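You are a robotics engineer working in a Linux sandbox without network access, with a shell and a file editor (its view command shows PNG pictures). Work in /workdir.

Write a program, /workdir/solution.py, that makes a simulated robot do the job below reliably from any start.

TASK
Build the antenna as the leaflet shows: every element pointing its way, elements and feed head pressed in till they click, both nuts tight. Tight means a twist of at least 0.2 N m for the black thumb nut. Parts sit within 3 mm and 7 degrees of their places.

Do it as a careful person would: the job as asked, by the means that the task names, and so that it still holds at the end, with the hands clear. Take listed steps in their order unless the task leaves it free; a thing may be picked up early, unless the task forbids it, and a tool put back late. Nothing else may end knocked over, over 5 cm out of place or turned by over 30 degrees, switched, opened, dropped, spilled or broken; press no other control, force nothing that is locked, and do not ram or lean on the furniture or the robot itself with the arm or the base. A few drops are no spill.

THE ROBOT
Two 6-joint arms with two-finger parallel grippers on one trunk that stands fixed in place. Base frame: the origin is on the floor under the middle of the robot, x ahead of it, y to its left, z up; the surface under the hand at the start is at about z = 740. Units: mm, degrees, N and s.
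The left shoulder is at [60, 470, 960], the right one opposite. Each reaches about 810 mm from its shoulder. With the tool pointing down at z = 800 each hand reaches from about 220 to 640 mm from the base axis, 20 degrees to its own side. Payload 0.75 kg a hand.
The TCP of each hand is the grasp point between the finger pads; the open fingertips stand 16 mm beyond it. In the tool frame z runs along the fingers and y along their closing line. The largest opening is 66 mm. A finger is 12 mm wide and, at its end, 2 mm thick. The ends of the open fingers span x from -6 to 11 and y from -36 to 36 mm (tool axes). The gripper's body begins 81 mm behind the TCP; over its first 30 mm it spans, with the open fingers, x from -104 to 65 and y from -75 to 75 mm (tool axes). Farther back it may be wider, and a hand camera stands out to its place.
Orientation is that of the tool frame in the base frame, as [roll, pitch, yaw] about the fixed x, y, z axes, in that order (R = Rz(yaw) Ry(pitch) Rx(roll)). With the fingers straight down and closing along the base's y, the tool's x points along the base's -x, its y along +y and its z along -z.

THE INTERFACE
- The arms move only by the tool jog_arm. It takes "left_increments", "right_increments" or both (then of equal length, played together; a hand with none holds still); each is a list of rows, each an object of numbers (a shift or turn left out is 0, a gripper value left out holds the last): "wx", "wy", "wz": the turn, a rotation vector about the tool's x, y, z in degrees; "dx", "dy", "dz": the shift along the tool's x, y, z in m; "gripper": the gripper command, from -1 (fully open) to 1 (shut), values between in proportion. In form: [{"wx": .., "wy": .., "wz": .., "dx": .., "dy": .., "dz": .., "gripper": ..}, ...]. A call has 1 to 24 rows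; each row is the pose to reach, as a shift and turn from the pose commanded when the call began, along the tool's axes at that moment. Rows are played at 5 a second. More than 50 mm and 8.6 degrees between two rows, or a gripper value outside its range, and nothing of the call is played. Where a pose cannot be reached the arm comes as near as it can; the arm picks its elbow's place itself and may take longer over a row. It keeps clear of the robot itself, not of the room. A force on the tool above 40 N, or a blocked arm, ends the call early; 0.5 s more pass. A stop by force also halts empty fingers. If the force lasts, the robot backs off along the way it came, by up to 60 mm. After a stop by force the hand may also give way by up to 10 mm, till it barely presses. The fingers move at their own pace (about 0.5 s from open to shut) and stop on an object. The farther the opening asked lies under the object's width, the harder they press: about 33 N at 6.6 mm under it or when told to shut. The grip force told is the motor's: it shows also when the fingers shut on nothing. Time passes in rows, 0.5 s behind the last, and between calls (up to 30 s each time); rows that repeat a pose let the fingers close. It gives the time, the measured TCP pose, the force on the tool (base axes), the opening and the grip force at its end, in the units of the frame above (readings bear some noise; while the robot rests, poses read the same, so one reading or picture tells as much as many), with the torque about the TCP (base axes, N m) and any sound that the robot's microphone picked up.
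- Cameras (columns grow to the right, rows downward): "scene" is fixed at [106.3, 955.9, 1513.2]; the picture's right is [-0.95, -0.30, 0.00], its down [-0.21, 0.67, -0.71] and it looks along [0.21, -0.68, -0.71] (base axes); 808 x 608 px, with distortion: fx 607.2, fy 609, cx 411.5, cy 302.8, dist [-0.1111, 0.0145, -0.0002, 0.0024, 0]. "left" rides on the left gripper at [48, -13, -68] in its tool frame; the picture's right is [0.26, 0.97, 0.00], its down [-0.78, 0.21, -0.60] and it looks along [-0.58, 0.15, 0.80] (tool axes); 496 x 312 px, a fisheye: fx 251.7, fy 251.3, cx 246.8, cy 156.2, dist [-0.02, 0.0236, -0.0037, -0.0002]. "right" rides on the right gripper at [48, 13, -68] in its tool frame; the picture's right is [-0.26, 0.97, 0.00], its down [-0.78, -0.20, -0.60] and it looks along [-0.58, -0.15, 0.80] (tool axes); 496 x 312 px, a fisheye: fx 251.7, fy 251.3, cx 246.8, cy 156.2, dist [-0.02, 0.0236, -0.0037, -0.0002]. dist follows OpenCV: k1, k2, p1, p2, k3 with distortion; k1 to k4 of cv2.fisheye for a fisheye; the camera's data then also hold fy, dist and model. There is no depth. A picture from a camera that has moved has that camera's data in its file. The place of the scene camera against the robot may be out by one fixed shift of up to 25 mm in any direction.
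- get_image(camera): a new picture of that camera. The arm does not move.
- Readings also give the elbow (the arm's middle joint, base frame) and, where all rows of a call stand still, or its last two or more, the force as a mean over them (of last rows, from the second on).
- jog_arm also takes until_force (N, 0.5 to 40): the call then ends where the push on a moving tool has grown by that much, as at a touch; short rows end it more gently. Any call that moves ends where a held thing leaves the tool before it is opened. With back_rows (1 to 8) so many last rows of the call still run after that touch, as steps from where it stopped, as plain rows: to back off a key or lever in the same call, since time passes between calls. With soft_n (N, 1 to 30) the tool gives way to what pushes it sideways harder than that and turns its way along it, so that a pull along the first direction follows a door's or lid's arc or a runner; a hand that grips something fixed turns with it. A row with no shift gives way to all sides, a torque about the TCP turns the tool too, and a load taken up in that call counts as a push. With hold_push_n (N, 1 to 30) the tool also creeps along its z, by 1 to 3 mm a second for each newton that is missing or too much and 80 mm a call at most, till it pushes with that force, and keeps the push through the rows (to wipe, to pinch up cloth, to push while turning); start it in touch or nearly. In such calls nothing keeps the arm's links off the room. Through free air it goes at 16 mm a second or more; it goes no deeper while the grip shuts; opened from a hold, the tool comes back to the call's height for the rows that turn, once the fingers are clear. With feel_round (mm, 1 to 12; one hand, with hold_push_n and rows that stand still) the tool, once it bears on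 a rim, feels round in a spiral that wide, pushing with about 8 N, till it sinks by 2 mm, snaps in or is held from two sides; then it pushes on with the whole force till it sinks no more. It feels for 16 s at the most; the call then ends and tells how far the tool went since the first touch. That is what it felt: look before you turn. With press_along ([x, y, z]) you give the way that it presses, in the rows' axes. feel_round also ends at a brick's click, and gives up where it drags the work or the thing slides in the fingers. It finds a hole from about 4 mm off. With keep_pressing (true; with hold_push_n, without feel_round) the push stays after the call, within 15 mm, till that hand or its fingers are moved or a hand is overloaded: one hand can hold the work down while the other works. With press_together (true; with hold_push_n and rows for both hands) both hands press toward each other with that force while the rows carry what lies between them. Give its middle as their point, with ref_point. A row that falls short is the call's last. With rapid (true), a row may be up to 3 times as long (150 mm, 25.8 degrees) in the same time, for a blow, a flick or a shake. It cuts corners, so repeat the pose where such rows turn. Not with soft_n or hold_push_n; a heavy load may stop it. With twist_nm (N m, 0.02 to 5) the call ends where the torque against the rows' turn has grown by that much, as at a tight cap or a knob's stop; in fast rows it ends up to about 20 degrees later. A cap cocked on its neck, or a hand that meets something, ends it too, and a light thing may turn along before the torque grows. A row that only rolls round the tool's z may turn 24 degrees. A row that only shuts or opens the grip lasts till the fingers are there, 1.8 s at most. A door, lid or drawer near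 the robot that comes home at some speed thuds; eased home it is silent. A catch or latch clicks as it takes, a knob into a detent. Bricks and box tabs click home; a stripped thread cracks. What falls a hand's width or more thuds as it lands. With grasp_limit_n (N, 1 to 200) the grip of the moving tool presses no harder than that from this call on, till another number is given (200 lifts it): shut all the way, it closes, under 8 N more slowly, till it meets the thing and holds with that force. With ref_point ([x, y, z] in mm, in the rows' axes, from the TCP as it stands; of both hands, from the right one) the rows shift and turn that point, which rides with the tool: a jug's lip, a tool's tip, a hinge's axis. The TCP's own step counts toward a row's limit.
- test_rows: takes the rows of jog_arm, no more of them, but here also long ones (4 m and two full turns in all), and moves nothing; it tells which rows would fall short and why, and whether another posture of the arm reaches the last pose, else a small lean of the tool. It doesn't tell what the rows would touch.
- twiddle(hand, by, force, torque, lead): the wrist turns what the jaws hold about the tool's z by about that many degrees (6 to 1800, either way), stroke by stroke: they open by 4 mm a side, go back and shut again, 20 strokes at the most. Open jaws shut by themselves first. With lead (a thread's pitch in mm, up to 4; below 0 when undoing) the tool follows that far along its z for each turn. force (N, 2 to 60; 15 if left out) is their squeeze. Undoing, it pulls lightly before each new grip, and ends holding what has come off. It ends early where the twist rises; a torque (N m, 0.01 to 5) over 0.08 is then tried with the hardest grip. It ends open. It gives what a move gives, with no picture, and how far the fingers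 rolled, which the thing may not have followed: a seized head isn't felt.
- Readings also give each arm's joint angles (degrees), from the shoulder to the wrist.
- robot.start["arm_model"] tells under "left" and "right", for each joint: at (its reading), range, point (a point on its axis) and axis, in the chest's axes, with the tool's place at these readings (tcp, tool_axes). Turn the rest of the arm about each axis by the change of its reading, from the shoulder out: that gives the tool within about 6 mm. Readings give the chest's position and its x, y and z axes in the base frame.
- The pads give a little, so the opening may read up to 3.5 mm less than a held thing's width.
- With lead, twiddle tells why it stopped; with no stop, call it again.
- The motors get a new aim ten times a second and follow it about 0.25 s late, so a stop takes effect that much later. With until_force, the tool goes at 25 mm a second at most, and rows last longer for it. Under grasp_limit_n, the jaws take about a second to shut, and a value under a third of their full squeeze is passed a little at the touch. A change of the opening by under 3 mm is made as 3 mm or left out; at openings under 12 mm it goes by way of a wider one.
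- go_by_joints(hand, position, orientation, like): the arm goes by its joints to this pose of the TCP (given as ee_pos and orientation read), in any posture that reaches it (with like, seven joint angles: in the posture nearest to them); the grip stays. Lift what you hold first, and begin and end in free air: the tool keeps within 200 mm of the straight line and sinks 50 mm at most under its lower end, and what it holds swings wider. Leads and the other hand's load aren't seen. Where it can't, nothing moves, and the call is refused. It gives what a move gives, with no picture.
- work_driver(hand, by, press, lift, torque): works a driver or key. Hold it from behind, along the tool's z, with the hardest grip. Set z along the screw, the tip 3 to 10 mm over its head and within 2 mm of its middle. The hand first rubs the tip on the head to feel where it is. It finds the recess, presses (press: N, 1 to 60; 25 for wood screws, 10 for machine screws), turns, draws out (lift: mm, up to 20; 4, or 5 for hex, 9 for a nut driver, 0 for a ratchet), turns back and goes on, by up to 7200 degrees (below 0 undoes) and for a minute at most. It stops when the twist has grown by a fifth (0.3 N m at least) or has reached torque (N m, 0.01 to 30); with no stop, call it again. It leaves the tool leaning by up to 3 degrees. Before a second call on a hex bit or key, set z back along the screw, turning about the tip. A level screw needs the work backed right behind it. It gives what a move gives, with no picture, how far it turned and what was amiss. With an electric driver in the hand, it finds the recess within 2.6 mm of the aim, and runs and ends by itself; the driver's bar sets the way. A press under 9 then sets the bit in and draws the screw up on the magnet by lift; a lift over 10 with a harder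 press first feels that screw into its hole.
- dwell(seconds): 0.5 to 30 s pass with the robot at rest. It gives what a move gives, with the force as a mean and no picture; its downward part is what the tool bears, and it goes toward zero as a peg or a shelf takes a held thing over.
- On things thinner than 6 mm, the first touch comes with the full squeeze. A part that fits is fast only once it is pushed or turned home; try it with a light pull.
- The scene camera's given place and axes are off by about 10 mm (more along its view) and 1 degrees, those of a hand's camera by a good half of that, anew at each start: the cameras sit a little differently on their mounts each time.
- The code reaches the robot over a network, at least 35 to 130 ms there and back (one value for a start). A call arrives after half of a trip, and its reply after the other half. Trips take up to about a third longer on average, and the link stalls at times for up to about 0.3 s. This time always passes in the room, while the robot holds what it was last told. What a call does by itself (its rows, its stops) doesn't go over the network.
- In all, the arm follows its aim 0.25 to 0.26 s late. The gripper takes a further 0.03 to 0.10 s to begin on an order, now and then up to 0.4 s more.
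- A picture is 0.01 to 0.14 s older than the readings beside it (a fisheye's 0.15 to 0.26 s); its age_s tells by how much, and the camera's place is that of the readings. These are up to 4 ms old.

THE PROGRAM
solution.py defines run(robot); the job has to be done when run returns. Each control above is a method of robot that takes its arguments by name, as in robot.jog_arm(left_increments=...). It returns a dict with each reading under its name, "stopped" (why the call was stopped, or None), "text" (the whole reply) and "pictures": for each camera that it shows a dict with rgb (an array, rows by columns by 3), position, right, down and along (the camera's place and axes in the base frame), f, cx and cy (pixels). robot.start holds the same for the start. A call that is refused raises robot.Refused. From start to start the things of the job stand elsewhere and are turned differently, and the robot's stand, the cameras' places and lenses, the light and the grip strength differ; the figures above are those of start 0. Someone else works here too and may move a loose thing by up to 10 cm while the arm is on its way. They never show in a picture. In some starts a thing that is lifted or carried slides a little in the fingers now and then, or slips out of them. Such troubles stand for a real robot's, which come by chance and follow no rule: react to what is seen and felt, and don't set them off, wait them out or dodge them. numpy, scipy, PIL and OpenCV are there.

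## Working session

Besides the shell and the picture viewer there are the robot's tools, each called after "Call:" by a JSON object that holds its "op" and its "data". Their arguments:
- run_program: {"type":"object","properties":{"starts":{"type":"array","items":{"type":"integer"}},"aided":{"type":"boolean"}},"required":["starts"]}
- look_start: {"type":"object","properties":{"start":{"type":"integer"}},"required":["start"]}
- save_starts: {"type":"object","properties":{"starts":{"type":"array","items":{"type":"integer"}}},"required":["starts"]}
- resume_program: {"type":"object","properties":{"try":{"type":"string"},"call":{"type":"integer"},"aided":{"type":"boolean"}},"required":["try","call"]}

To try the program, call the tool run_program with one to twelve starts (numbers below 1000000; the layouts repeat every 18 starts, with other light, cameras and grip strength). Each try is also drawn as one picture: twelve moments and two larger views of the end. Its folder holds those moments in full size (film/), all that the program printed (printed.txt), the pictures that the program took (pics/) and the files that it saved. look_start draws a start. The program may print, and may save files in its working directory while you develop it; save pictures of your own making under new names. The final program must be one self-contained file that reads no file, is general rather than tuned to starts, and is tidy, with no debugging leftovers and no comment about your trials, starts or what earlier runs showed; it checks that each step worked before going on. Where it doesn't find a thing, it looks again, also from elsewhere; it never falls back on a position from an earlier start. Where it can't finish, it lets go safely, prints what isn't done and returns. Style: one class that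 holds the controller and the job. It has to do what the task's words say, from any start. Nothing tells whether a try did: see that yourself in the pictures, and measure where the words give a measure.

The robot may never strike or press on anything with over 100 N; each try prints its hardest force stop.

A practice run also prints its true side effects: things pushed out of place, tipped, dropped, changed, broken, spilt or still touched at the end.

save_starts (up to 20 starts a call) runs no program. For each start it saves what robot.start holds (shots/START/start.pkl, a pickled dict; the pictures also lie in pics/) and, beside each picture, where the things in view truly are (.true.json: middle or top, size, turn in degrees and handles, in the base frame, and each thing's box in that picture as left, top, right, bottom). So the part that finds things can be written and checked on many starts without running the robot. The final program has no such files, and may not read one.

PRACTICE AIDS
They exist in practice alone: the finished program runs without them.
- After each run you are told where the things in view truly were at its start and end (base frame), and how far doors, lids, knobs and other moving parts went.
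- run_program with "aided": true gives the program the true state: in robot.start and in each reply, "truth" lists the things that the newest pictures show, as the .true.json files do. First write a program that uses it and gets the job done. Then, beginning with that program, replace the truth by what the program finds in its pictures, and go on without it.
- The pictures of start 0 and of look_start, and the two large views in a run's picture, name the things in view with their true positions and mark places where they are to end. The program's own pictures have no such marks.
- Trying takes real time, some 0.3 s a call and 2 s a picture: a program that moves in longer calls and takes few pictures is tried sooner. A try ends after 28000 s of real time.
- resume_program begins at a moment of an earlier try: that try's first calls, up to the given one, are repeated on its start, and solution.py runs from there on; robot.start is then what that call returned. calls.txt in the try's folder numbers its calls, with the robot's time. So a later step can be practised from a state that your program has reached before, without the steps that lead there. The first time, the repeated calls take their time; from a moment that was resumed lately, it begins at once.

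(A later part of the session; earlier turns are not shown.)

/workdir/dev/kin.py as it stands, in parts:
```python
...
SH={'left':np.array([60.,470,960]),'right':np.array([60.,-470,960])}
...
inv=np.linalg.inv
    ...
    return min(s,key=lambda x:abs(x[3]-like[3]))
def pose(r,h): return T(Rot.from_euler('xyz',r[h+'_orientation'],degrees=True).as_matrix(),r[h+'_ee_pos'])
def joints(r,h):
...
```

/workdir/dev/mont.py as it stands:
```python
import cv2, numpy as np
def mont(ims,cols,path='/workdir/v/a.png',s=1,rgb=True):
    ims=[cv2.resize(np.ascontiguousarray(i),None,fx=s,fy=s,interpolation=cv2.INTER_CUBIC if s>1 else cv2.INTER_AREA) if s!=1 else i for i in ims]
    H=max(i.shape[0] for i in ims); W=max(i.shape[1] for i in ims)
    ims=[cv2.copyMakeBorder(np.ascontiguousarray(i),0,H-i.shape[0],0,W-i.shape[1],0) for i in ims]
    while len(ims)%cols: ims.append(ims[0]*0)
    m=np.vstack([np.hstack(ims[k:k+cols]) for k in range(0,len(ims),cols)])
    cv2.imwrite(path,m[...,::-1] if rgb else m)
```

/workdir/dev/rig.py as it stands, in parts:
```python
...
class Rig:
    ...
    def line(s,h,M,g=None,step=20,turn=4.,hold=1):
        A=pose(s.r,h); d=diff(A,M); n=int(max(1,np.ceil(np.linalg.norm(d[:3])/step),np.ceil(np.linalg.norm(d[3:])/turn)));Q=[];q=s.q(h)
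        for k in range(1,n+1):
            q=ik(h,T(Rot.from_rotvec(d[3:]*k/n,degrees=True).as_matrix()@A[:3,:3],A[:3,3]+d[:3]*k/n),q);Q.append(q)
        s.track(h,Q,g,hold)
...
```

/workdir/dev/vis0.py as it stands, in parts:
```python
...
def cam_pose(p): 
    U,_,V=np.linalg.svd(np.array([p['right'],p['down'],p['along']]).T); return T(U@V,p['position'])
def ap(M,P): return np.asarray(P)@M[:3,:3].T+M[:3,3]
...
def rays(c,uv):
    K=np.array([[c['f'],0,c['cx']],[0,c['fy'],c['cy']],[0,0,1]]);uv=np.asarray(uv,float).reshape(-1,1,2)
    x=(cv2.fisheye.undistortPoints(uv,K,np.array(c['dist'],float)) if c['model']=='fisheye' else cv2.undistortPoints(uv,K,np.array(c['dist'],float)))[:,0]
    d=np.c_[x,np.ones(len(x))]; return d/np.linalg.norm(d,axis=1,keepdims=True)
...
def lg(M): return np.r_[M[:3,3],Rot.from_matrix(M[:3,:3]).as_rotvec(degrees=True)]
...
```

View /workdir/v/a.png

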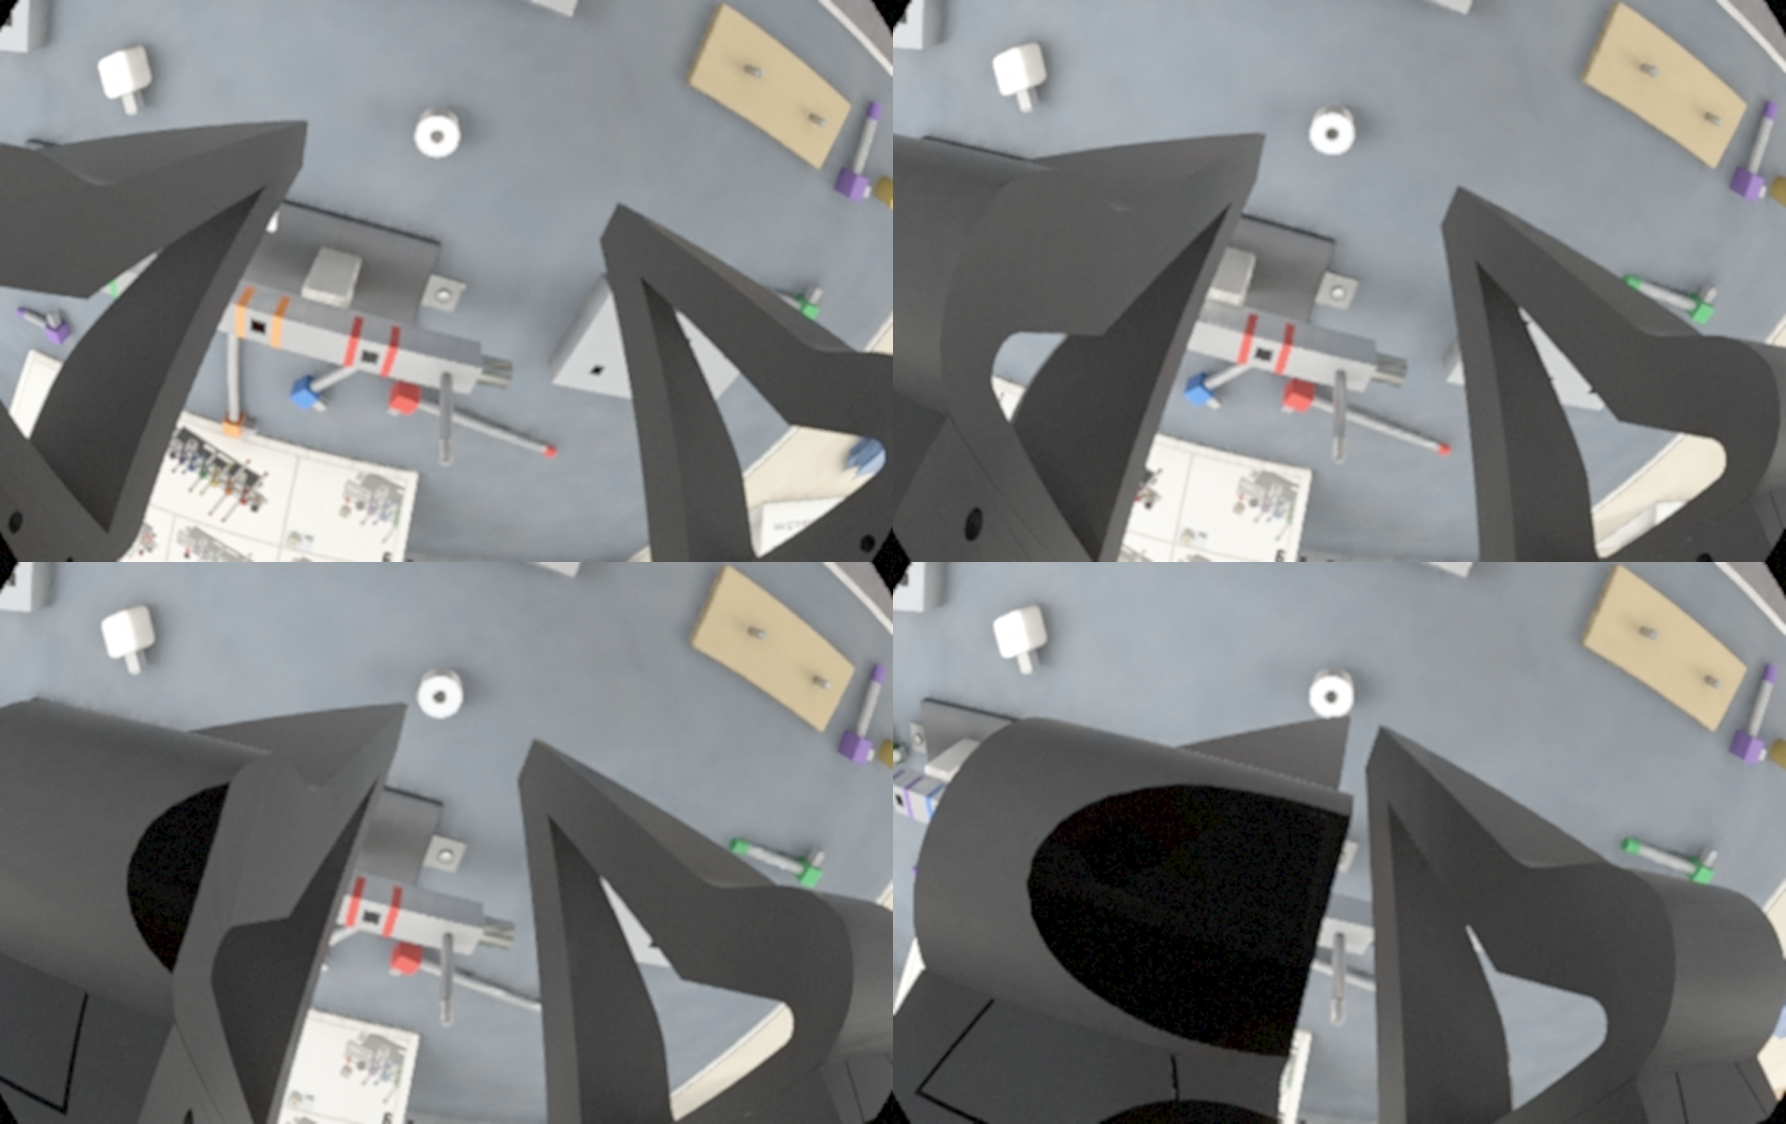

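View /workdir/v/b.png

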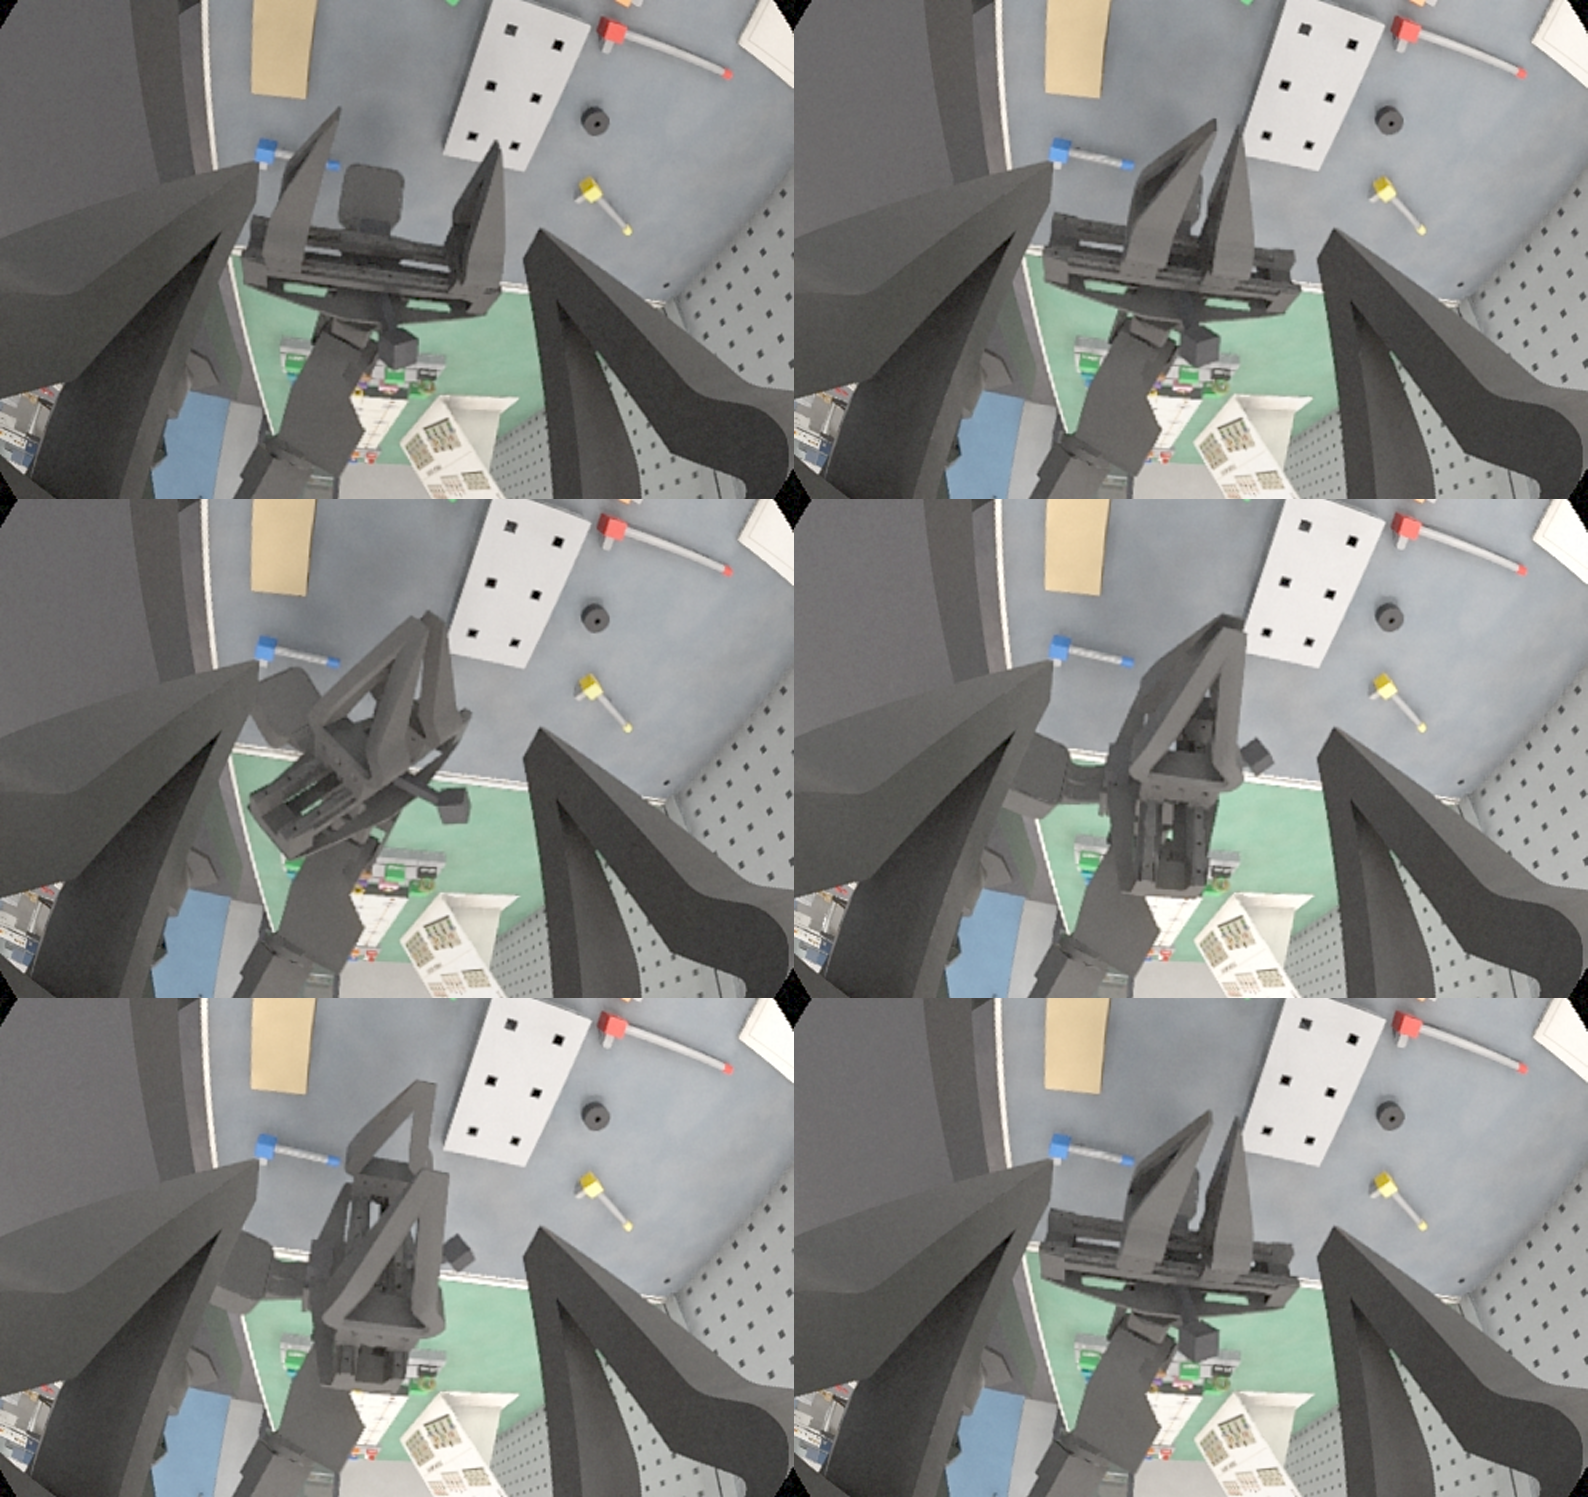

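```bash
cd /workdir; cat > /tmp/m2.py <<'E'
import sys; sys.path.insert(0,'/workdir/dev')
import pickle,cv2,numpy as np
from mont import mont
L=pickle.load(open('/workdir/runs/004_start0/log.pkl','rb'))
S=[e for e in L if e['kind']=='shot' and e['tag']=='finger']
g=lambda i:np.clip(255*(i/140.)**.7,0,255).astype('u1')
out=[]
for k in (0,3,8,11):
    x0=110 if k<8 else 126
    im=cv2.resize(g(S[k]['pic']['rgb'])[50:190,x0:x0+260],None,fx=3.6,fy=3.6,interpolation=cv2.INTER_CUBIC)
    for u in range(140,380,20): cv2.putText(im,str(u),(int((u-x0+.5)*3.6)-12,12),0,.4,(255,0,0),1); cv2.line(im,(int((u-x0+.5)*3.6),14),(int((u-x0+.5)*3.6),22),(255,0,0))
    for v in range(60,190,20): cv2.putText(im,str(v),(0,int((v-50+.5)*3.6)+4),0,.4,(255,0,0),1)
    out.append(im)
mont(out,2)
E
python3 /tmp/m2.py
```

```text
(no output)
```

View /workdir/v/a.png

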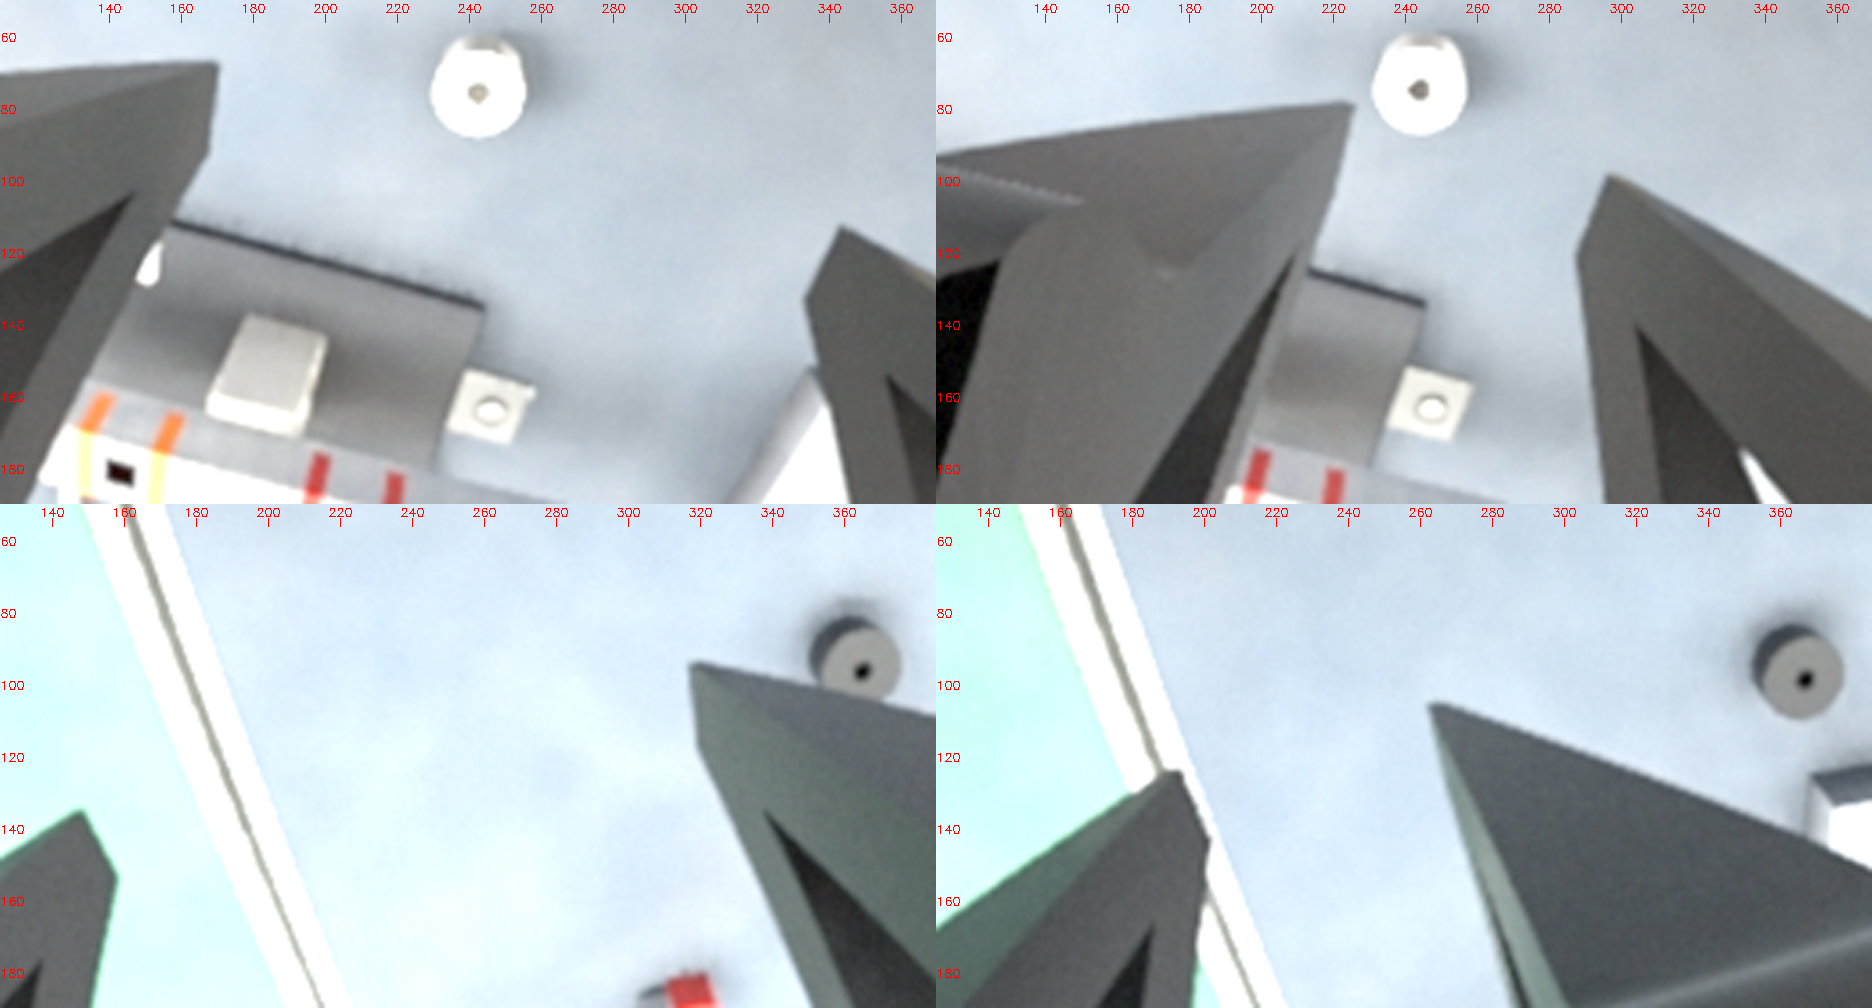

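```bash
cd /workdir; cat > /tmp/m3.py <<'E'
import sys; sys.path.insert(0,'/workdir/dev')
import pickle,cv2,numpy as np
from vis0 import *
L=pickle.load(open('/workdir/runs/004_start0/log.pkl','rb'))
S=[e for e in L if e['kind']=='shot' and e['tag']=='finger']
def tri(obs):
    A=np.zeros((3,3));b=np.zeros(3);R=[]
    for k,uv,side in obs:
        e=S[k];h=e['cam'];M=inv(pose(e['r'],h))@cam_pose(e['pic']);d=M[:3,:3]@rays(e['pic'],[uv])[0];o=M[:3,3]-[0,side*e['r'][h+'_gripper_width']/2,0]
        P=np.eye(3)-np.outer(d,d);A+=P;b+=P@o;R.append((P,o))
    x=np.linalg.solve(A,b);return x,[round(np.linalg.norm(P@(x-o)),2) for P,o in R]
px=lambda X,Y,x0=110:((X%936)/3.6-.5+x0,(Y%504)/3.6-.5+50)
print('L near +x',tri([(0,px(219,61),-1),(3,px(1356,101),-1)]))
print('L near -x',tri([(0,px(209,153),-1),(3,px(1336,195),-1)]))
print('L near apex',tri([(0,px(135,190),-1),(3,px(1302,240),-1)]))
print('L far +x',tri([(0,px(840,224),1),(3,px(1608,172),1)]))
print('L far -x',tri([(0,px(804,298),1),(3,px(1575,258),1)]))
print('L far apex',tri([(0,px(888,372),1),(3,px(1637,323),1)]))
print('R far +x',tri([(8,px(84,808,126),-1),(11,px(1180,769,126),-1)]))
print('R far -x',tri([(8,px(119,880,126),-1),(11,px(1212,843,126),-1)]))
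print('R near +x',tri([(8,px(688,662,126),1),(11,px(1427,704,126),1)]))
for k in(0,8):
    e=S[k];h=e['cam'];print(inv(pose(e['r'],h))@cam_pose(e['pic']),e['pic']['f'],e['pic']['cx'],e['pic']['cy'])
for k in range(18):
    s=pickle.load(open(f'/workdir/shots/{k}/start.pkl','rb'))
    print(k,[ (lg(inv(pose(s,h))@cam_pose(s['pictures'][h])).round(1).tolist(),s['pictures'][h]['f'],s['pictures'][h]['rgb'].shape[:2]) for h in SH])
E
python3 /tmp/m3.py
```

```text
L near +x (array([18.65,  1.26, 15.49]), [np.float64(0.02), np.float64(0.02)])
L near -x (array([ 8.69,  1.52, 15.28]), [np.float64(0.18), np.float64(0.18)])
L near apex (array([12.24, -0.47, -2.04]), [np.float64(0.16), np.float64(0.16)])
L far +x (array([17.7 ,  1.26, 16.34]), [np.float64(0.02), np.float64(0.02)])
L far -x (array([ 7.8 ,  1.17, 16.02]), [np.float64(0.28), np.float64(0.28)])
L far apex (array([11.93,  2.69, -2.61]), [np.float64(0.01), np.float64(0.01)])
R far +x (array([ 9.44, -6.56, 16.2 ]), [np.float64(0.15), np.float64(0.15)])
R far -x (array([ 0.12, -6.01, 14.74]), [np.float64(0.06), np.float64(0.06)])
R near +x (array([10.92, -5.22, 13.22]), [np.float64(0.17), np.float64(0.17)])
[[  0.26  -0.78  -0.58  47.45]
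 [  0.97   0.2    0.15 -12.14]
 [ -0.    -0.6    0.8  -67.12]
 [  0.     0.     0.     1.  ]] 251.7 246.8 156.2
[[ -0.26  -0.78  -0.58  48.29]
 [  0.97  -0.21  -0.15  12.25]
 [ -0.    -0.6    0.8  -67.44]
 [  0.     0.     0.     1.  ]] 251.7 246.8 156.2
0 [([47.3, -12.1, -67.0, -31.1, -24.0, 72.4], 251.7, (312, 496)), ([48.6, 12.4, -67.5, -25.6, -33.3, 100.8], 251.7, (312, 496))]
1 [([47.3, -12.7, -67.5, -31.2, -24.0, 72.4], 251.7, (312, 496)), ([47.5, 13.3, -67.5, -25.7, -33.3, 100.8], 251.7, (312, 496))]
2 [([47.1, -12.2, -67.3, -31.1, -24.0, 72.5], 251.7, (312, 496)), ([48.5, 12.3, -67.8, -25.7, -33.4, 100.8], 251.7, (312, 496))]
3 [([47.9, -12.7, -67.6, -31.1, -24.0, 72.4], 251.7, (312, 496)), ([46.8, 12.1, -67.8, -25.6, -33.4, 100.8], 251.7, (312, 496))]
4 [([47.6, -12.1, -67.4, -31.1, -24.0, 72.4], 251.7, (312, 496)), ([48.3, 12.3, -67.8, -25.7, -33.4, 100.7], 251.7, (312, 496))]
5 [([47.8, -12.2, -67.6, -31.1, -24.1, 72.4], 251.7, (312, 496)), ([47.7, 11.6, -67.7, -25.7, -33.4, 100.8], 251.7, (312, 496))]
6 [([47.2, -12.7, -67.6, -31.2, -24.0, 72.3], 251.7, (312, 496)), ([44.3, 12.3, -62.7, -25.7, -33.4, 100.7], 251.7, (312, 496))]
7 [([47.0, -13.1, -67.4, -31.2, -24.0, 72.4], 251.7, (312, 496)), ([47.8, 13.8, -67.7, -25.6, -33.4, 100.8], 251.7, (312, 496))]
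8 [([47.3, -13.4, -67.5, -31.2, -23.9, 72.5], 251.7, (312, 496)), ([46.7, 13.3, -68.0, -25.7, -33.4, 100.9], 251.7, (312, 496))]
9 [([47.6, -13.1, -67.7, -31.2, -24.0, 72.4], 251.7, (312, 496)), ([47.1, 13.6, -67.5, -25.7, -33.4, 100.8], 251.7, (312, 496))]
10 [([47.0, -12.8, -67.4, -31.1, -23.9, 72.4], 251.7, (312, 496)), ([47.3, 13.5, -67.7, -25.6, -33.4, 100.8], 251.7, (312, 496))]
11 [([47.9, -12.8, -67.6, -31.1, -23.9, 72.4], 251.7, (312, 496)), ([46.6, 12.3, -67.3, -25.6, -33.3, 100.8], 251.7, (312, 496))]
12 [([48.2, -12.4, -67.4, -31.1, -24.1, 72.4], 251.7, (312, 496)), ([46.8, 12.1, -67.4, -25.7, -33.4, 100.7], 251.7, (312, 496))]
13 [([47.0, -11.9, -67.2, -31.1, -23.9, 72.5], 251.7, (312, 496)), ([48.9, 12.4, -67.5, -25.6, -33.4, 100.9], 251.7, (312, 496))]
14 [([47.1, -13.1, -67.4, -31.2, -24.0, 72.4], 251.7, (312, 496)), ([47.8, 13.8, -67.5, -25.8, -33.5, 100.7], 251.7, (312, 496))]
15 [([46.6, -12.3, -67.3, -31.1, -24.0, 72.5], 251.7, (312, 496)), ([48.5, 13.3, -67.7, -25.7, -33.5, 100.9], 251.7, (312, 496))]
16 [([48.1, -12.8, -67.5, -31.2, -23.9, 72.5], 251.7, (312, 496)), ([46.8, 11.9, -67.6, -25.7, -33.3, 100.8], 251.7, (312, 496))]
17 [([48.0, -12.8, -67.6, -31.2, -24.1, 72.5], 251.7, (312, 496)), ([46.8, 12.4, -67.9, -25.6, -33.5, 100.8], 251.7, (312, 496))]
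```

```bash
mkdir -p /workdir/src; cd /workdir/src; cat > a_geo.py <<'E'
"""Builds the two-boom antenna with two arms, guided by the hand cameras."""
import itertools
from types import SimpleNamespace as Record

import cv2
import numpy as np
from numpy.linalg import inv, norm
from scipy.optimize import least_squares
from scipy.spatial import ConvexHull
from scipy.spatial.transform import Rotation

cv2.setNumThreads(1)


# ---------------------------------------------------------------- poses (4 x 4, mm and degrees)

def move(x=0., y=0., z=0.):
    pose = np.eye(4)
    pose[:3, 3] = x, y, z
    return pose


def turn(axis, angle):
    i, j = {'x': (1, 2), 'y': (2, 0), 'z': (0, 1)}[axis]
    pose = np.eye(4)
    pose[i, i] = pose[j, j] = np.cos(np.radians(angle))
    pose[j, i] = np.sin(np.radians(angle))
    pose[i, j] = -pose[j, i]
    return pose


def to_pose(step):
    pose = move(*step[:3])
    pose[:3, :3] = Rotation.from_rotvec(step[3:], degrees=True).as_matrix()
    return pose


def to_step(pose):
    return np.r_[pose[:3, 3], Rotation.from_matrix(pose[:3, :3]).as_rotvec(degrees=True)]


def apply(pose, points):
    return np.asarray(points, float) @ pose[:3, :3].T + pose[:3, 3]


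def placed(pose, point):
    """The orientation of pose at another point."""
    pose = pose.copy()
    pose[:3, 3] = point
    return pose


def between(a, b, share):
    return a @ to_pose(to_step(inv(a) @ b) * share)


def unit(vectors):
    return vectors / (norm(vectors, axis=-1, keepdims=True) + 1e-12)


def angle_between(a, b):
    return np.degrees(np.arccos(np.clip(unit(np.asarray(a, float)) @ unit(np.asarray(b, float)), -1, 1)))


def wrap(angle):
    return (angle + 180) % 360 - 180

E
cat > b_shape.py <<'E'

# ---------------------------------------------------------------- shapes: convex solids and marks painted on them

COLOURS = ('red', 'orange', 'yellow', 'green', 'blue', 'purple')
HUES = dict(red=0, orange=27, brass=42, wood=38, yellow=53, green=135, blue=217, purple=268)


def contrast(paint):
    """The direction in RGB in which a paint stands out from its surroundings; zero for plain metal."""
    if paint in HUES:
        rgb = np.clip(abs((HUES[paint] / 60 + np.array([0, 4, 2])) % 6 - 3) - 1, 0, 1)
        return unit(rgb - rgb.mean())
    return np.full(3, {'white': 1, 'black': -1, 'metal': 0}[paint] / 3 ** .5)


def box(x, y, z):
    return np.array(list(itertools.product(x, y, z)), float)


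def ring(radius, z, corners=16):
    angles = (np.arange(corners) + .5) * 2 * np.pi / corners
    return np.c_[radius * np.cos(angles), radius * np.sin(angles), np.full(corners, z)]


def barrel(radius, z, corners=16):
    return np.vstack([ring(radius, height, corners) for height in z])


def square(half, z):
    return ring(half * 2 ** .5, z, 4)


def outline(corners, paint):
    """The marks that bound a flat, painted polygon."""
    return [(a, b, (a + b) / 2 - corners.mean(0), paint) for a, b in zip(corners, np.roll(corners, -1, 0))]


def make_shape(solids, marks=(), spacing=4.):
    """solids: (corners, paint); marks: (start, end, direction away from the paint, paint)."""
    planes, edges, cloud, corners = [], [], [], []
    for index, (points, paint) in enumerate(solids):
        hull = ConvexHull(points)
        faces, face_of = np.unique(hull.equations.round(4) + 0., axis=0, return_inverse=True)
        face_of = face_of.ravel()
        planes.append(faces)
        corners.append(points[hull.vertices])
        for i, triangle in enumerate(hull.simplices):
            for k, j in enumerate(hull.neighbors[i]):
                if face_of[i] < face_of[j]:
                    a, b = points[np.delete(triangle, k)]
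                    first, second = faces[face_of[i], :3], faces[face_of[j], :3]
                    edges.append(np.r_[a, b, first, second, first + second, contrast(paint), first @ second < .7, index])
            a, b, c = min((np.roll(points[triangle], k, 0) for k in range(3)), key=lambda t: norm(t[1] - t[2]))
            for share in np.linspace(0, 1, 2 + int(max(norm(b - a), norm(c - a)) / spacing)):
                cloud.append(a + share * np.linspace(b - a, c - a, 2 + int(share * norm(b - c) / spacing)))
    for a, b, away, paint in marks:
        edges.append(np.r_[a, b, np.zeros(6), away, contrast(paint), 0, -1])
    padded = np.tile([0, 0, 0, -1e3], (len(planes), max(map(len, planes), default=1), 1))
    for slot, faces in zip(padded, planes):
        slot[:len(faces)] = faces
    edges = np.array(edges)
    cloud = np.vstack(cloud or [edges[:, :3]])
    cloud = cloud[np.unique((cloud / (.8 * spacing)).round(), axis=0, return_index=True)[1]]
    corners = np.vstack(corners or [cloud])
    middle = (corners.min(0) + corners.max(0)) / 2
    return Record(planes=padded, edges=edges, cloud=cloud, corners=corners, middle=middle,
                  radius=norm(corners - middle, axis=1).max())


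def distance(shape, points):
    """A lower bound of the distance of points (in the shape's frame) from the shape."""
    return (shape.planes[..., :3] @ points.T + shape.planes[..., 3:]).max(1).min(0)


def blocks(shape, eye, points, margin=0.):
    """Which lines of sight from eye to points (all in the shape's frame) pass through the shape."""
    height = shape.planes[..., :3] @ eye[:, None] + shape.planes[..., 3:] - margin
    rate = shape.planes[..., :3] @ (points - eye).T
    rate[abs(rate) < 1e-9] = 1e-9
    crossing = -height / rate
    enter = np.where(rate < 0, crossing, 0).max(1)
    leave = np.where(rate > 0, crossing, 1).min(1)
    return (np.maximum(enter, 0) < np.minimum(leave, 1)).any(0)

E
cat > d_see.py <<'E'

# ---------------------------------------------------------------- pictures: fitting shapes to their edges

def project(view, points):
    """Pixels of points given in the frame of a fisheye camera."""
    radius = np.hypot(points[..., 0], points[..., 1]) + 1e-9
    angle = np.minimum(np.arctan2(radius, points[..., 2]), 1.5)
    scale = angle * np.polyval([*view.dist[::-1], 1], angle ** 2) / radius
    return points[..., :2] * scale[..., None] * view.focal + view.centre


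def rays(view, pixels):
    flat = (np.asarray(pixels, float) - view.centre) / view.focal
    radius = norm(flat, axis=-1, keepdims=True) + 1e-9
    angle = radius
    for _ in range(5):
        angle = radius / np.polyval([*view.dist[::-1], 1], angle ** 2)
    return np.concatenate([flat / radius * np.sin(angle), np.cos(angle)], -1)


def sample(image, pixels):
    grid = pixels.reshape(len(pixels), -1, 2).astype(np.float32)
    values = cv2.remap(image, grid, None, cv2.INTER_LINEAR, borderMode=cv2.BORDER_REPLICATE)
    return values.reshape(pixels.shape[:-1] + image.shape[2:])


def in_sight(view, points, screens=()):
    """Which points (camera frame) lie in the picture, clear of the fingers and of screens: (shape, pose, margin)."""
    pixels = project(view, points)
    size = np.array(view.mask.shape[::-1])
    seen = ((pixels > 3) & (pixels < size - 4)).all(1)
    column, row = np.clip(pixels.round().astype(int), 0, size - 1).T
    seen &= view.mask[row, column] > norm(points, axis=1)
    for shape, pose, margin in screens:
        local = inv(pose) @ view.pose
        ends, eye = apply(local, points), local[:3, 3]
        course = unit(ends - eye)
        near = seen & (norm(np.cross(course, shape.middle - eye), axis=1) < shape.radius + margin)
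        if near.any():
            seen[near] = ~blocks(shape, eye, (ends - .4 * course)[near], margin)
    return seen


def edge_points(view, shape, pose, screens=(), pitch=3.):
    """Points on the visible edges of a shape, with their pixels and the edges' normals in the picture."""
    local = inv(view.pose) @ pose
    eye, edges = inv(local)[:3, 3], shape.edges
    front = [np.einsum('ij,ij->i', edges[:, k:k + 3], eye - edges[:, :3]) > 0 for k in (6, 9)]
    crease = front[0] & front[1] & (edges[:, 18] > 0)
    shown = (front[0] != front[1]) | crease | (edges[:, 19] < 0)
    edges, crease = edges[shown], crease[shown]
    length = norm(project(view, apply(local, edges[:, :3])) - project(view, apply(local, edges[:, 3:6])), axis=1)
    counts = np.where(length > .8, np.clip(length / pitch, 1, 40), 0).astype(int)
    index = np.repeat(np.arange(len(edges)), counts)
    share = (np.arange(len(index)) - np.repeat(np.cumsum(counts) - counts, counts) + .5) / counts[index]
    points = edges[index, :3] + share[:, None] * (edges[index, 3:6] - edges[index, :3])
    seen = in_sight(view, apply(local, points), [(shape, pose, 0.), *screens])
    points, edges, crease = points[seen], edges[index[seen]], crease[index[seen]]
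    ahead = apply(local, points)
    pixels = project(view, ahead)
    slopes = np.stack([project(view, ahead + .01 * axis) - pixels for axis in np.eye(3)], -1) / .01
    along, away = (np.einsum('nij,nj->ni', slopes, way @ local[:3, :3].T)
                   for way in (edges[:, 3:6] - edges[:, :3], edges[:, 12:15]))
    normals = unit(along[:, ::-1] * [1, -1])
    normals *= np.where((normals * away).sum(1, keepdims=True) < 0, -1, 1)
    return Record(points=points, ahead=ahead, pixels=pixels, normals=normals, crease=crease, solid=edges[:, 19],
                  paint=edges[:, 15:18] * ~crease[:, None], slope=np.einsum('ni,nij->nj', normals, slopes))


def response(paint, change):
    """How well a change of colour per pixel, going outward across an edge, suits the edge's paint."""
    return np.where(paint.any(-1), -(paint * change).sum(-1), .8 * norm(change, axis=-1))


def match_edges(view, found, reach):
    """Adds to edge points the offset (pixels) and the strength of the best edge within reach."""
    steps = np.arange(-reach - 1.5, reach + 1.6, .5)
    line = found.pixels[:, None] + steps[:, None] * found.normals[:, None]
    side = found.normals[:, None, ::-1] * [1, -1]
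    profile = sum(sample(view.image, line + k * side) for k in (-1, 0, 1)) / 3 * view.gain
    answer = response(found.paint[:, None], (profile[:, 4:] - profile[:, :-4]) / 2)
    steps, inner = steps[3:-3], answer[:, 1:-1]
    peaks = (inner >= answer[:, :-2]) & (inner > answer[:, 2:])
    best = (peaks * np.sqrt(np.maximum(inner, 0)) * np.exp(-(steps / (reach + .5)) ** 2)).argmax(1)
    rows = np.arange(len(best))
    before, peak, after = (answer[rows, best + k] for k in range(3))
    found.offset = steps[best] + np.clip(.25 * (after - before) / (2 * peak - before - after + 1e-9), -.25, .25)
    found.strength = np.clip(peak / .04 - .4, 0, 1) * peaks[rows, best]
    return found


def fit(views, shape, guess, spread, screens=(), reaches=(5, 3, 2, 1.5), start=None):
    """The pose of a shape that suits the pictures best. spread: how far it may lie from guess along and about
    its own axes (six numbers). Gives the pose, the matches and the share of the edge points that agree."""
    pose, stiffness = guess if start is None else start, 1 / np.square(spread, dtype=float)
    matches, good = [], np.zeros(0)
    for reach in reaches:
        matches = [(view, edge_points(view, shape, pose, screens)) for view in views]
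        matches = [(view, match_edges(view, found, reach)) for view, found in matches if len(found.points)]
        if not matches:
            return Record(pose=pose, matches=[], score=0., count=0, good=np.zeros(0), solid=np.zeros(0))
        slope = np.vstack([found.slope @ view.pose[:3, :3].T @ pose[:3, :3] for view, found in matches])
        points, offset, strength, crease = (np.concatenate([getattr(found, name) for _, found in matches])
                                            for name in ('points', 'offset', 'strength', 'crease'))
        jacobian = np.c_[slope, np.radians(np.cross(points, slope))]
        astray, step = to_step(inv(guess) @ pose), np.zeros(6)
        for width in reach * np.array([1, .6, .4, .3, .3]):
            weight = strength * np.where(crease, .5, 1) / (1 + ((offset - jacobian @ step) / width) ** 2) ** 2 / reach
            step = np.linalg.solve(jacobian.T * weight @ jacobian + np.diag(stiffness),
                                   jacobian.T @ (weight * offset) - stiffness * astray)
        pose = pose @ to_pose(step)
        good = strength * np.exp(-(offset - jacobian @ step) ** 2)
    return Record(pose=pose, matches=matches, good=good, count=len(good), score=good[~crease].sum() / max((~crease).sum(), 1),
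                  solid=np.concatenate([found.solid for _, found in matches]))


def slide(view, shape, pose, reach, screens=(), step=2):
    """Shifts the drawing of a shape over the picture. Gives the best score and the turn of the camera that it means."""
    found = edge_points(view, shape, pose, screens, 5.)
    if len(found.points) < 8:
        return 0., np.eye(4)
    keep = np.linspace(0, len(found.points) - 1, min(len(found.points), 160)).astype(int)
    ahead, normals, paint = found.ahead[keep], found.normals[keep], found.paint[keep]
    middle = unit(unit(ahead).mean(0))
    across = unit(np.cross(middle, [0, 1, .01]))
    grid = np.arange(-reach, reach + .1, step) / view.focal[0]
    turns = Rotation.from_rotvec([a * across + b * np.cross(middle, across) for a in grid for b in grid]).as_matrix()
    pixels = project(view, ahead @ turns.transpose(0, 2, 1))
    soft = cv2.GaussianBlur(view.image, (0, 0), step / 2)
    change = (sample(soft, pixels + normals) - sample(soft, pixels - normals)) * view.gain / 2
    scores = (np.tanh(response(paint, change) / .06) * np.where(paint.any(1), 1, .5)).mean(1)
    best = np.eye(4)
    best[:3, :3] = turns[scores.argmax()]
    return scores.max(), best

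E
cat > /workdir/dev/build.py <<'E'
import glob
src=''.join(open(f).read() for f in sorted(glob.glob('/workdir/src/[a-z]_*.py')))
open('/workdir/dev/main.py','w').write(src)
E
cat > /workdir/dev/dbg.py <<'E'
import sys,pickle; sys.path.insert(0,'/workdir/dev')
from main import *
from mont import mont
np.set_printoptions(precision=2,suppress=True,linewidth=200)
def rpose(r,h):
    P=move(*r[h+'_ee_pos']); P[:3,:3]=Rotation.from_euler('xyz',r[h+'_orientation'],degrees=True).as_matrix(); return P
def cpose(p):
    U,_,V=np.linalg.svd(np.array([p['right'],p['down'],p['along']]).T); P=move(*p['position']); P[:3,:3]=U@V; return P
def mkview(p,pose=None):
    im=p['rgb'].astype('f4'); g=1/np.median(im[:70].reshape(-1,3),0)
    return Record(image=im,gain=g,dist=np.array(p['dist']),focal=np.array([p['f'],p['fy']]),centre=np.array([p['cx'],p['cy']]),pose=cpose(p) if pose is None else pose,mask=np.full(im.shape[:2],1e9))
def canvas(v,s=3,gamma=.8): return cv2.resize((255*(np.asarray(v.image)/255.)**gamma).astype('u1'),None,fx=s,fy=s,interpolation=cv2.INTER_CUBIC)
def draw(im,v,shape,P,screens=(),col=(255,0,255),pitch=2):
    s=im.shape[1]/v.image.shape[1]; f=edge_points(v,shape,P,screens,pitch)
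    for u,c in zip(f.pixels,f.crease): cv2.circle(im,tuple(((u+.5)*s-.5).round().astype(int).tolist()),1 if s>2.5 else 0,(0,255,255) if c else col,-1)
    return f
def wire(im,v,shape,P,col=(255,0,255)):
    s=im.shape[1]/v.image.shape[1]; L=inv(v.pose)@P
    for e in shape.edges:
        q=apply(L,np.linspace(e[:3],e[3:6],12)); q=q[q[:,2]>2]
        if len(q)>1: cv2.polylines(im,[((project(v,q)+.5)*s-.5).round().astype('i4')],False,col,1)
def crop(im,v,pt,r):
    s=im.shape[1]/v.image.shape[1]; u=((project(v,apply(inv(v.pose),[pt]))[0]+.5)*s).tolist()
    return cv2.getRectSubPix(im,(int(2*r),int(2*r)),(round(u[0])-.5,round(u[1])-.5))
def shots(run,tag=None,cam=None):
    return [e for e in pickle.load(open(f'/workdir/runs/{run}/log.pkl','rb')) if e['kind']=='shot' and tag in(None,e['tag']) and cam in(None,e['cam'])]
E
cd /workdir; python3 dev/build.py; cat > dev/f1.py <<'E'
from dbg import *
# finger line model: fit shared shape + per-(start,hand) mount
G=move(3.4,0,16)
def fshape(p,w):
    # p: half, kx(-x inner slope), ky(inner y slope), ox,oy (outer +x edge slopes), t tip thick, y0, e (end tilt z)
    half,kx,ky,ox,oy,t,y0,e=p; m=[]
    for s in(-1,1):
        y=lambda d:s*(w/2+y0+d)
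        m+=[(np.array([-half+.7,y(0),e]),np.array([half-.7,y(0),-e]),[0,-s,.3],'black'),
            (np.array([-half-kx*1,y(ky*1),-1]),np.array([-half-kx*40,y(ky*40),-40]),[0,-s,0],'black'),
            (np.array([half+ox*1.5,y(t+oy*1.5),-1.5]),np.array([half+ox*24,y(t+oy*24),-24]),[1,0,0.5],'black')]
    return make_shape([],m)
D=[]
for run in('004_start0','004_start7'):
    for h in('left','right'):
        S=shots(run,'finger',h); D.append((inv(rpose(S[0]['r'],h)@G)@cpose(S[0]['pic']),[(mkview(e['pic']),e['r'][h+'_gripper_width']) for e in S if e['r'][h+'_gripper_width']>35]))
for k in range(18):
    s=pickle.load(open(f'/workdir/shots/{k}/start.pkl','rb'))
    for h in('left','right'): D.append((inv(rpose(s,h)@G)@cpose(s['pictures'][h]),[(mkview(s['pictures'][h]),s[h+'_gripper_width'])]))
p=np.array([5,.4,0.03,.33,.3,1,0,0.])
def first(C,v,w,p):
    sh=fshape(p,w);v.pose=C;best=(-1,)
    for dz in(-8,-4,0,4,8):
        P0=move(*(C[:3,2]*dz)); sc,R=slide(v,sh,P0,45,step=3)
        if sc>best[0]: best=(sc,placed(P0,apply(C@R@inv(C),[P0[:3,3]])[0]))
    return fit([v],sh,np.eye(4),[8,8,8,1,1,1],start=best[1],reaches=(10,7,5,3,2))
if __name__=='__main__':
    out=[];X=[]
    for C,V in D:
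        v,w=V[0]; r=first(C,v,w,p); X.append(r.pose); print(to_step(r.pose),round(r.score,2))
        im=canvas(v,1.5,.6); draw(im,v,fshape(p,w),r.pose); out.append(im[30:400,100:650])
    pickle.dump(X,open('/tmp/X.pkl','wb'))
    mont(out[:9],3)
E
cd dev; python3 f1.py | head -14
```

```text
[10.57  0.75 -7.63 -0.16 -0.13  0.27] 0.2
[ 3.76 -4.93 -9.92  0.21  0.02 -0.21] 0.21
[ 2.7   2.03 -6.43 -0.12  0.09  0.21] 0.27
[ 1.45  2.59 -8.81  0.14  0.01 -0.18] 0.22
[10.04  0.87 -5.39  0.3  -0.16 -0.24] 0.32
[ 3.52 -4.62 -8.88  0.15  0.13 -0.16] 0.24
[  0.1    0.55 -11.85  -0.28   0.08   0.24] 0.29
[-6.48  0.25  0.46  0.16  0.15 -0.34] 0.25
[-3.05 -0.99 -1.39 -0.37  0.11  0.57] 0.29
[ 2.46  0.97 -1.81 -0.02 -0.03  0.01] 0.26
[ 6.05 -1.56 -8.7  -0.31  0.06  0.55] 0.22
[-1.13 -4.51  7.28 -0.66 -0.03  0.69] 0.26
[-1.03  1.42 -4.52  0.1   0.15 -0.09] 0.27
[ 4.65  0.81 -5.78  0.53 -0.25 -0.77] 0.22
```

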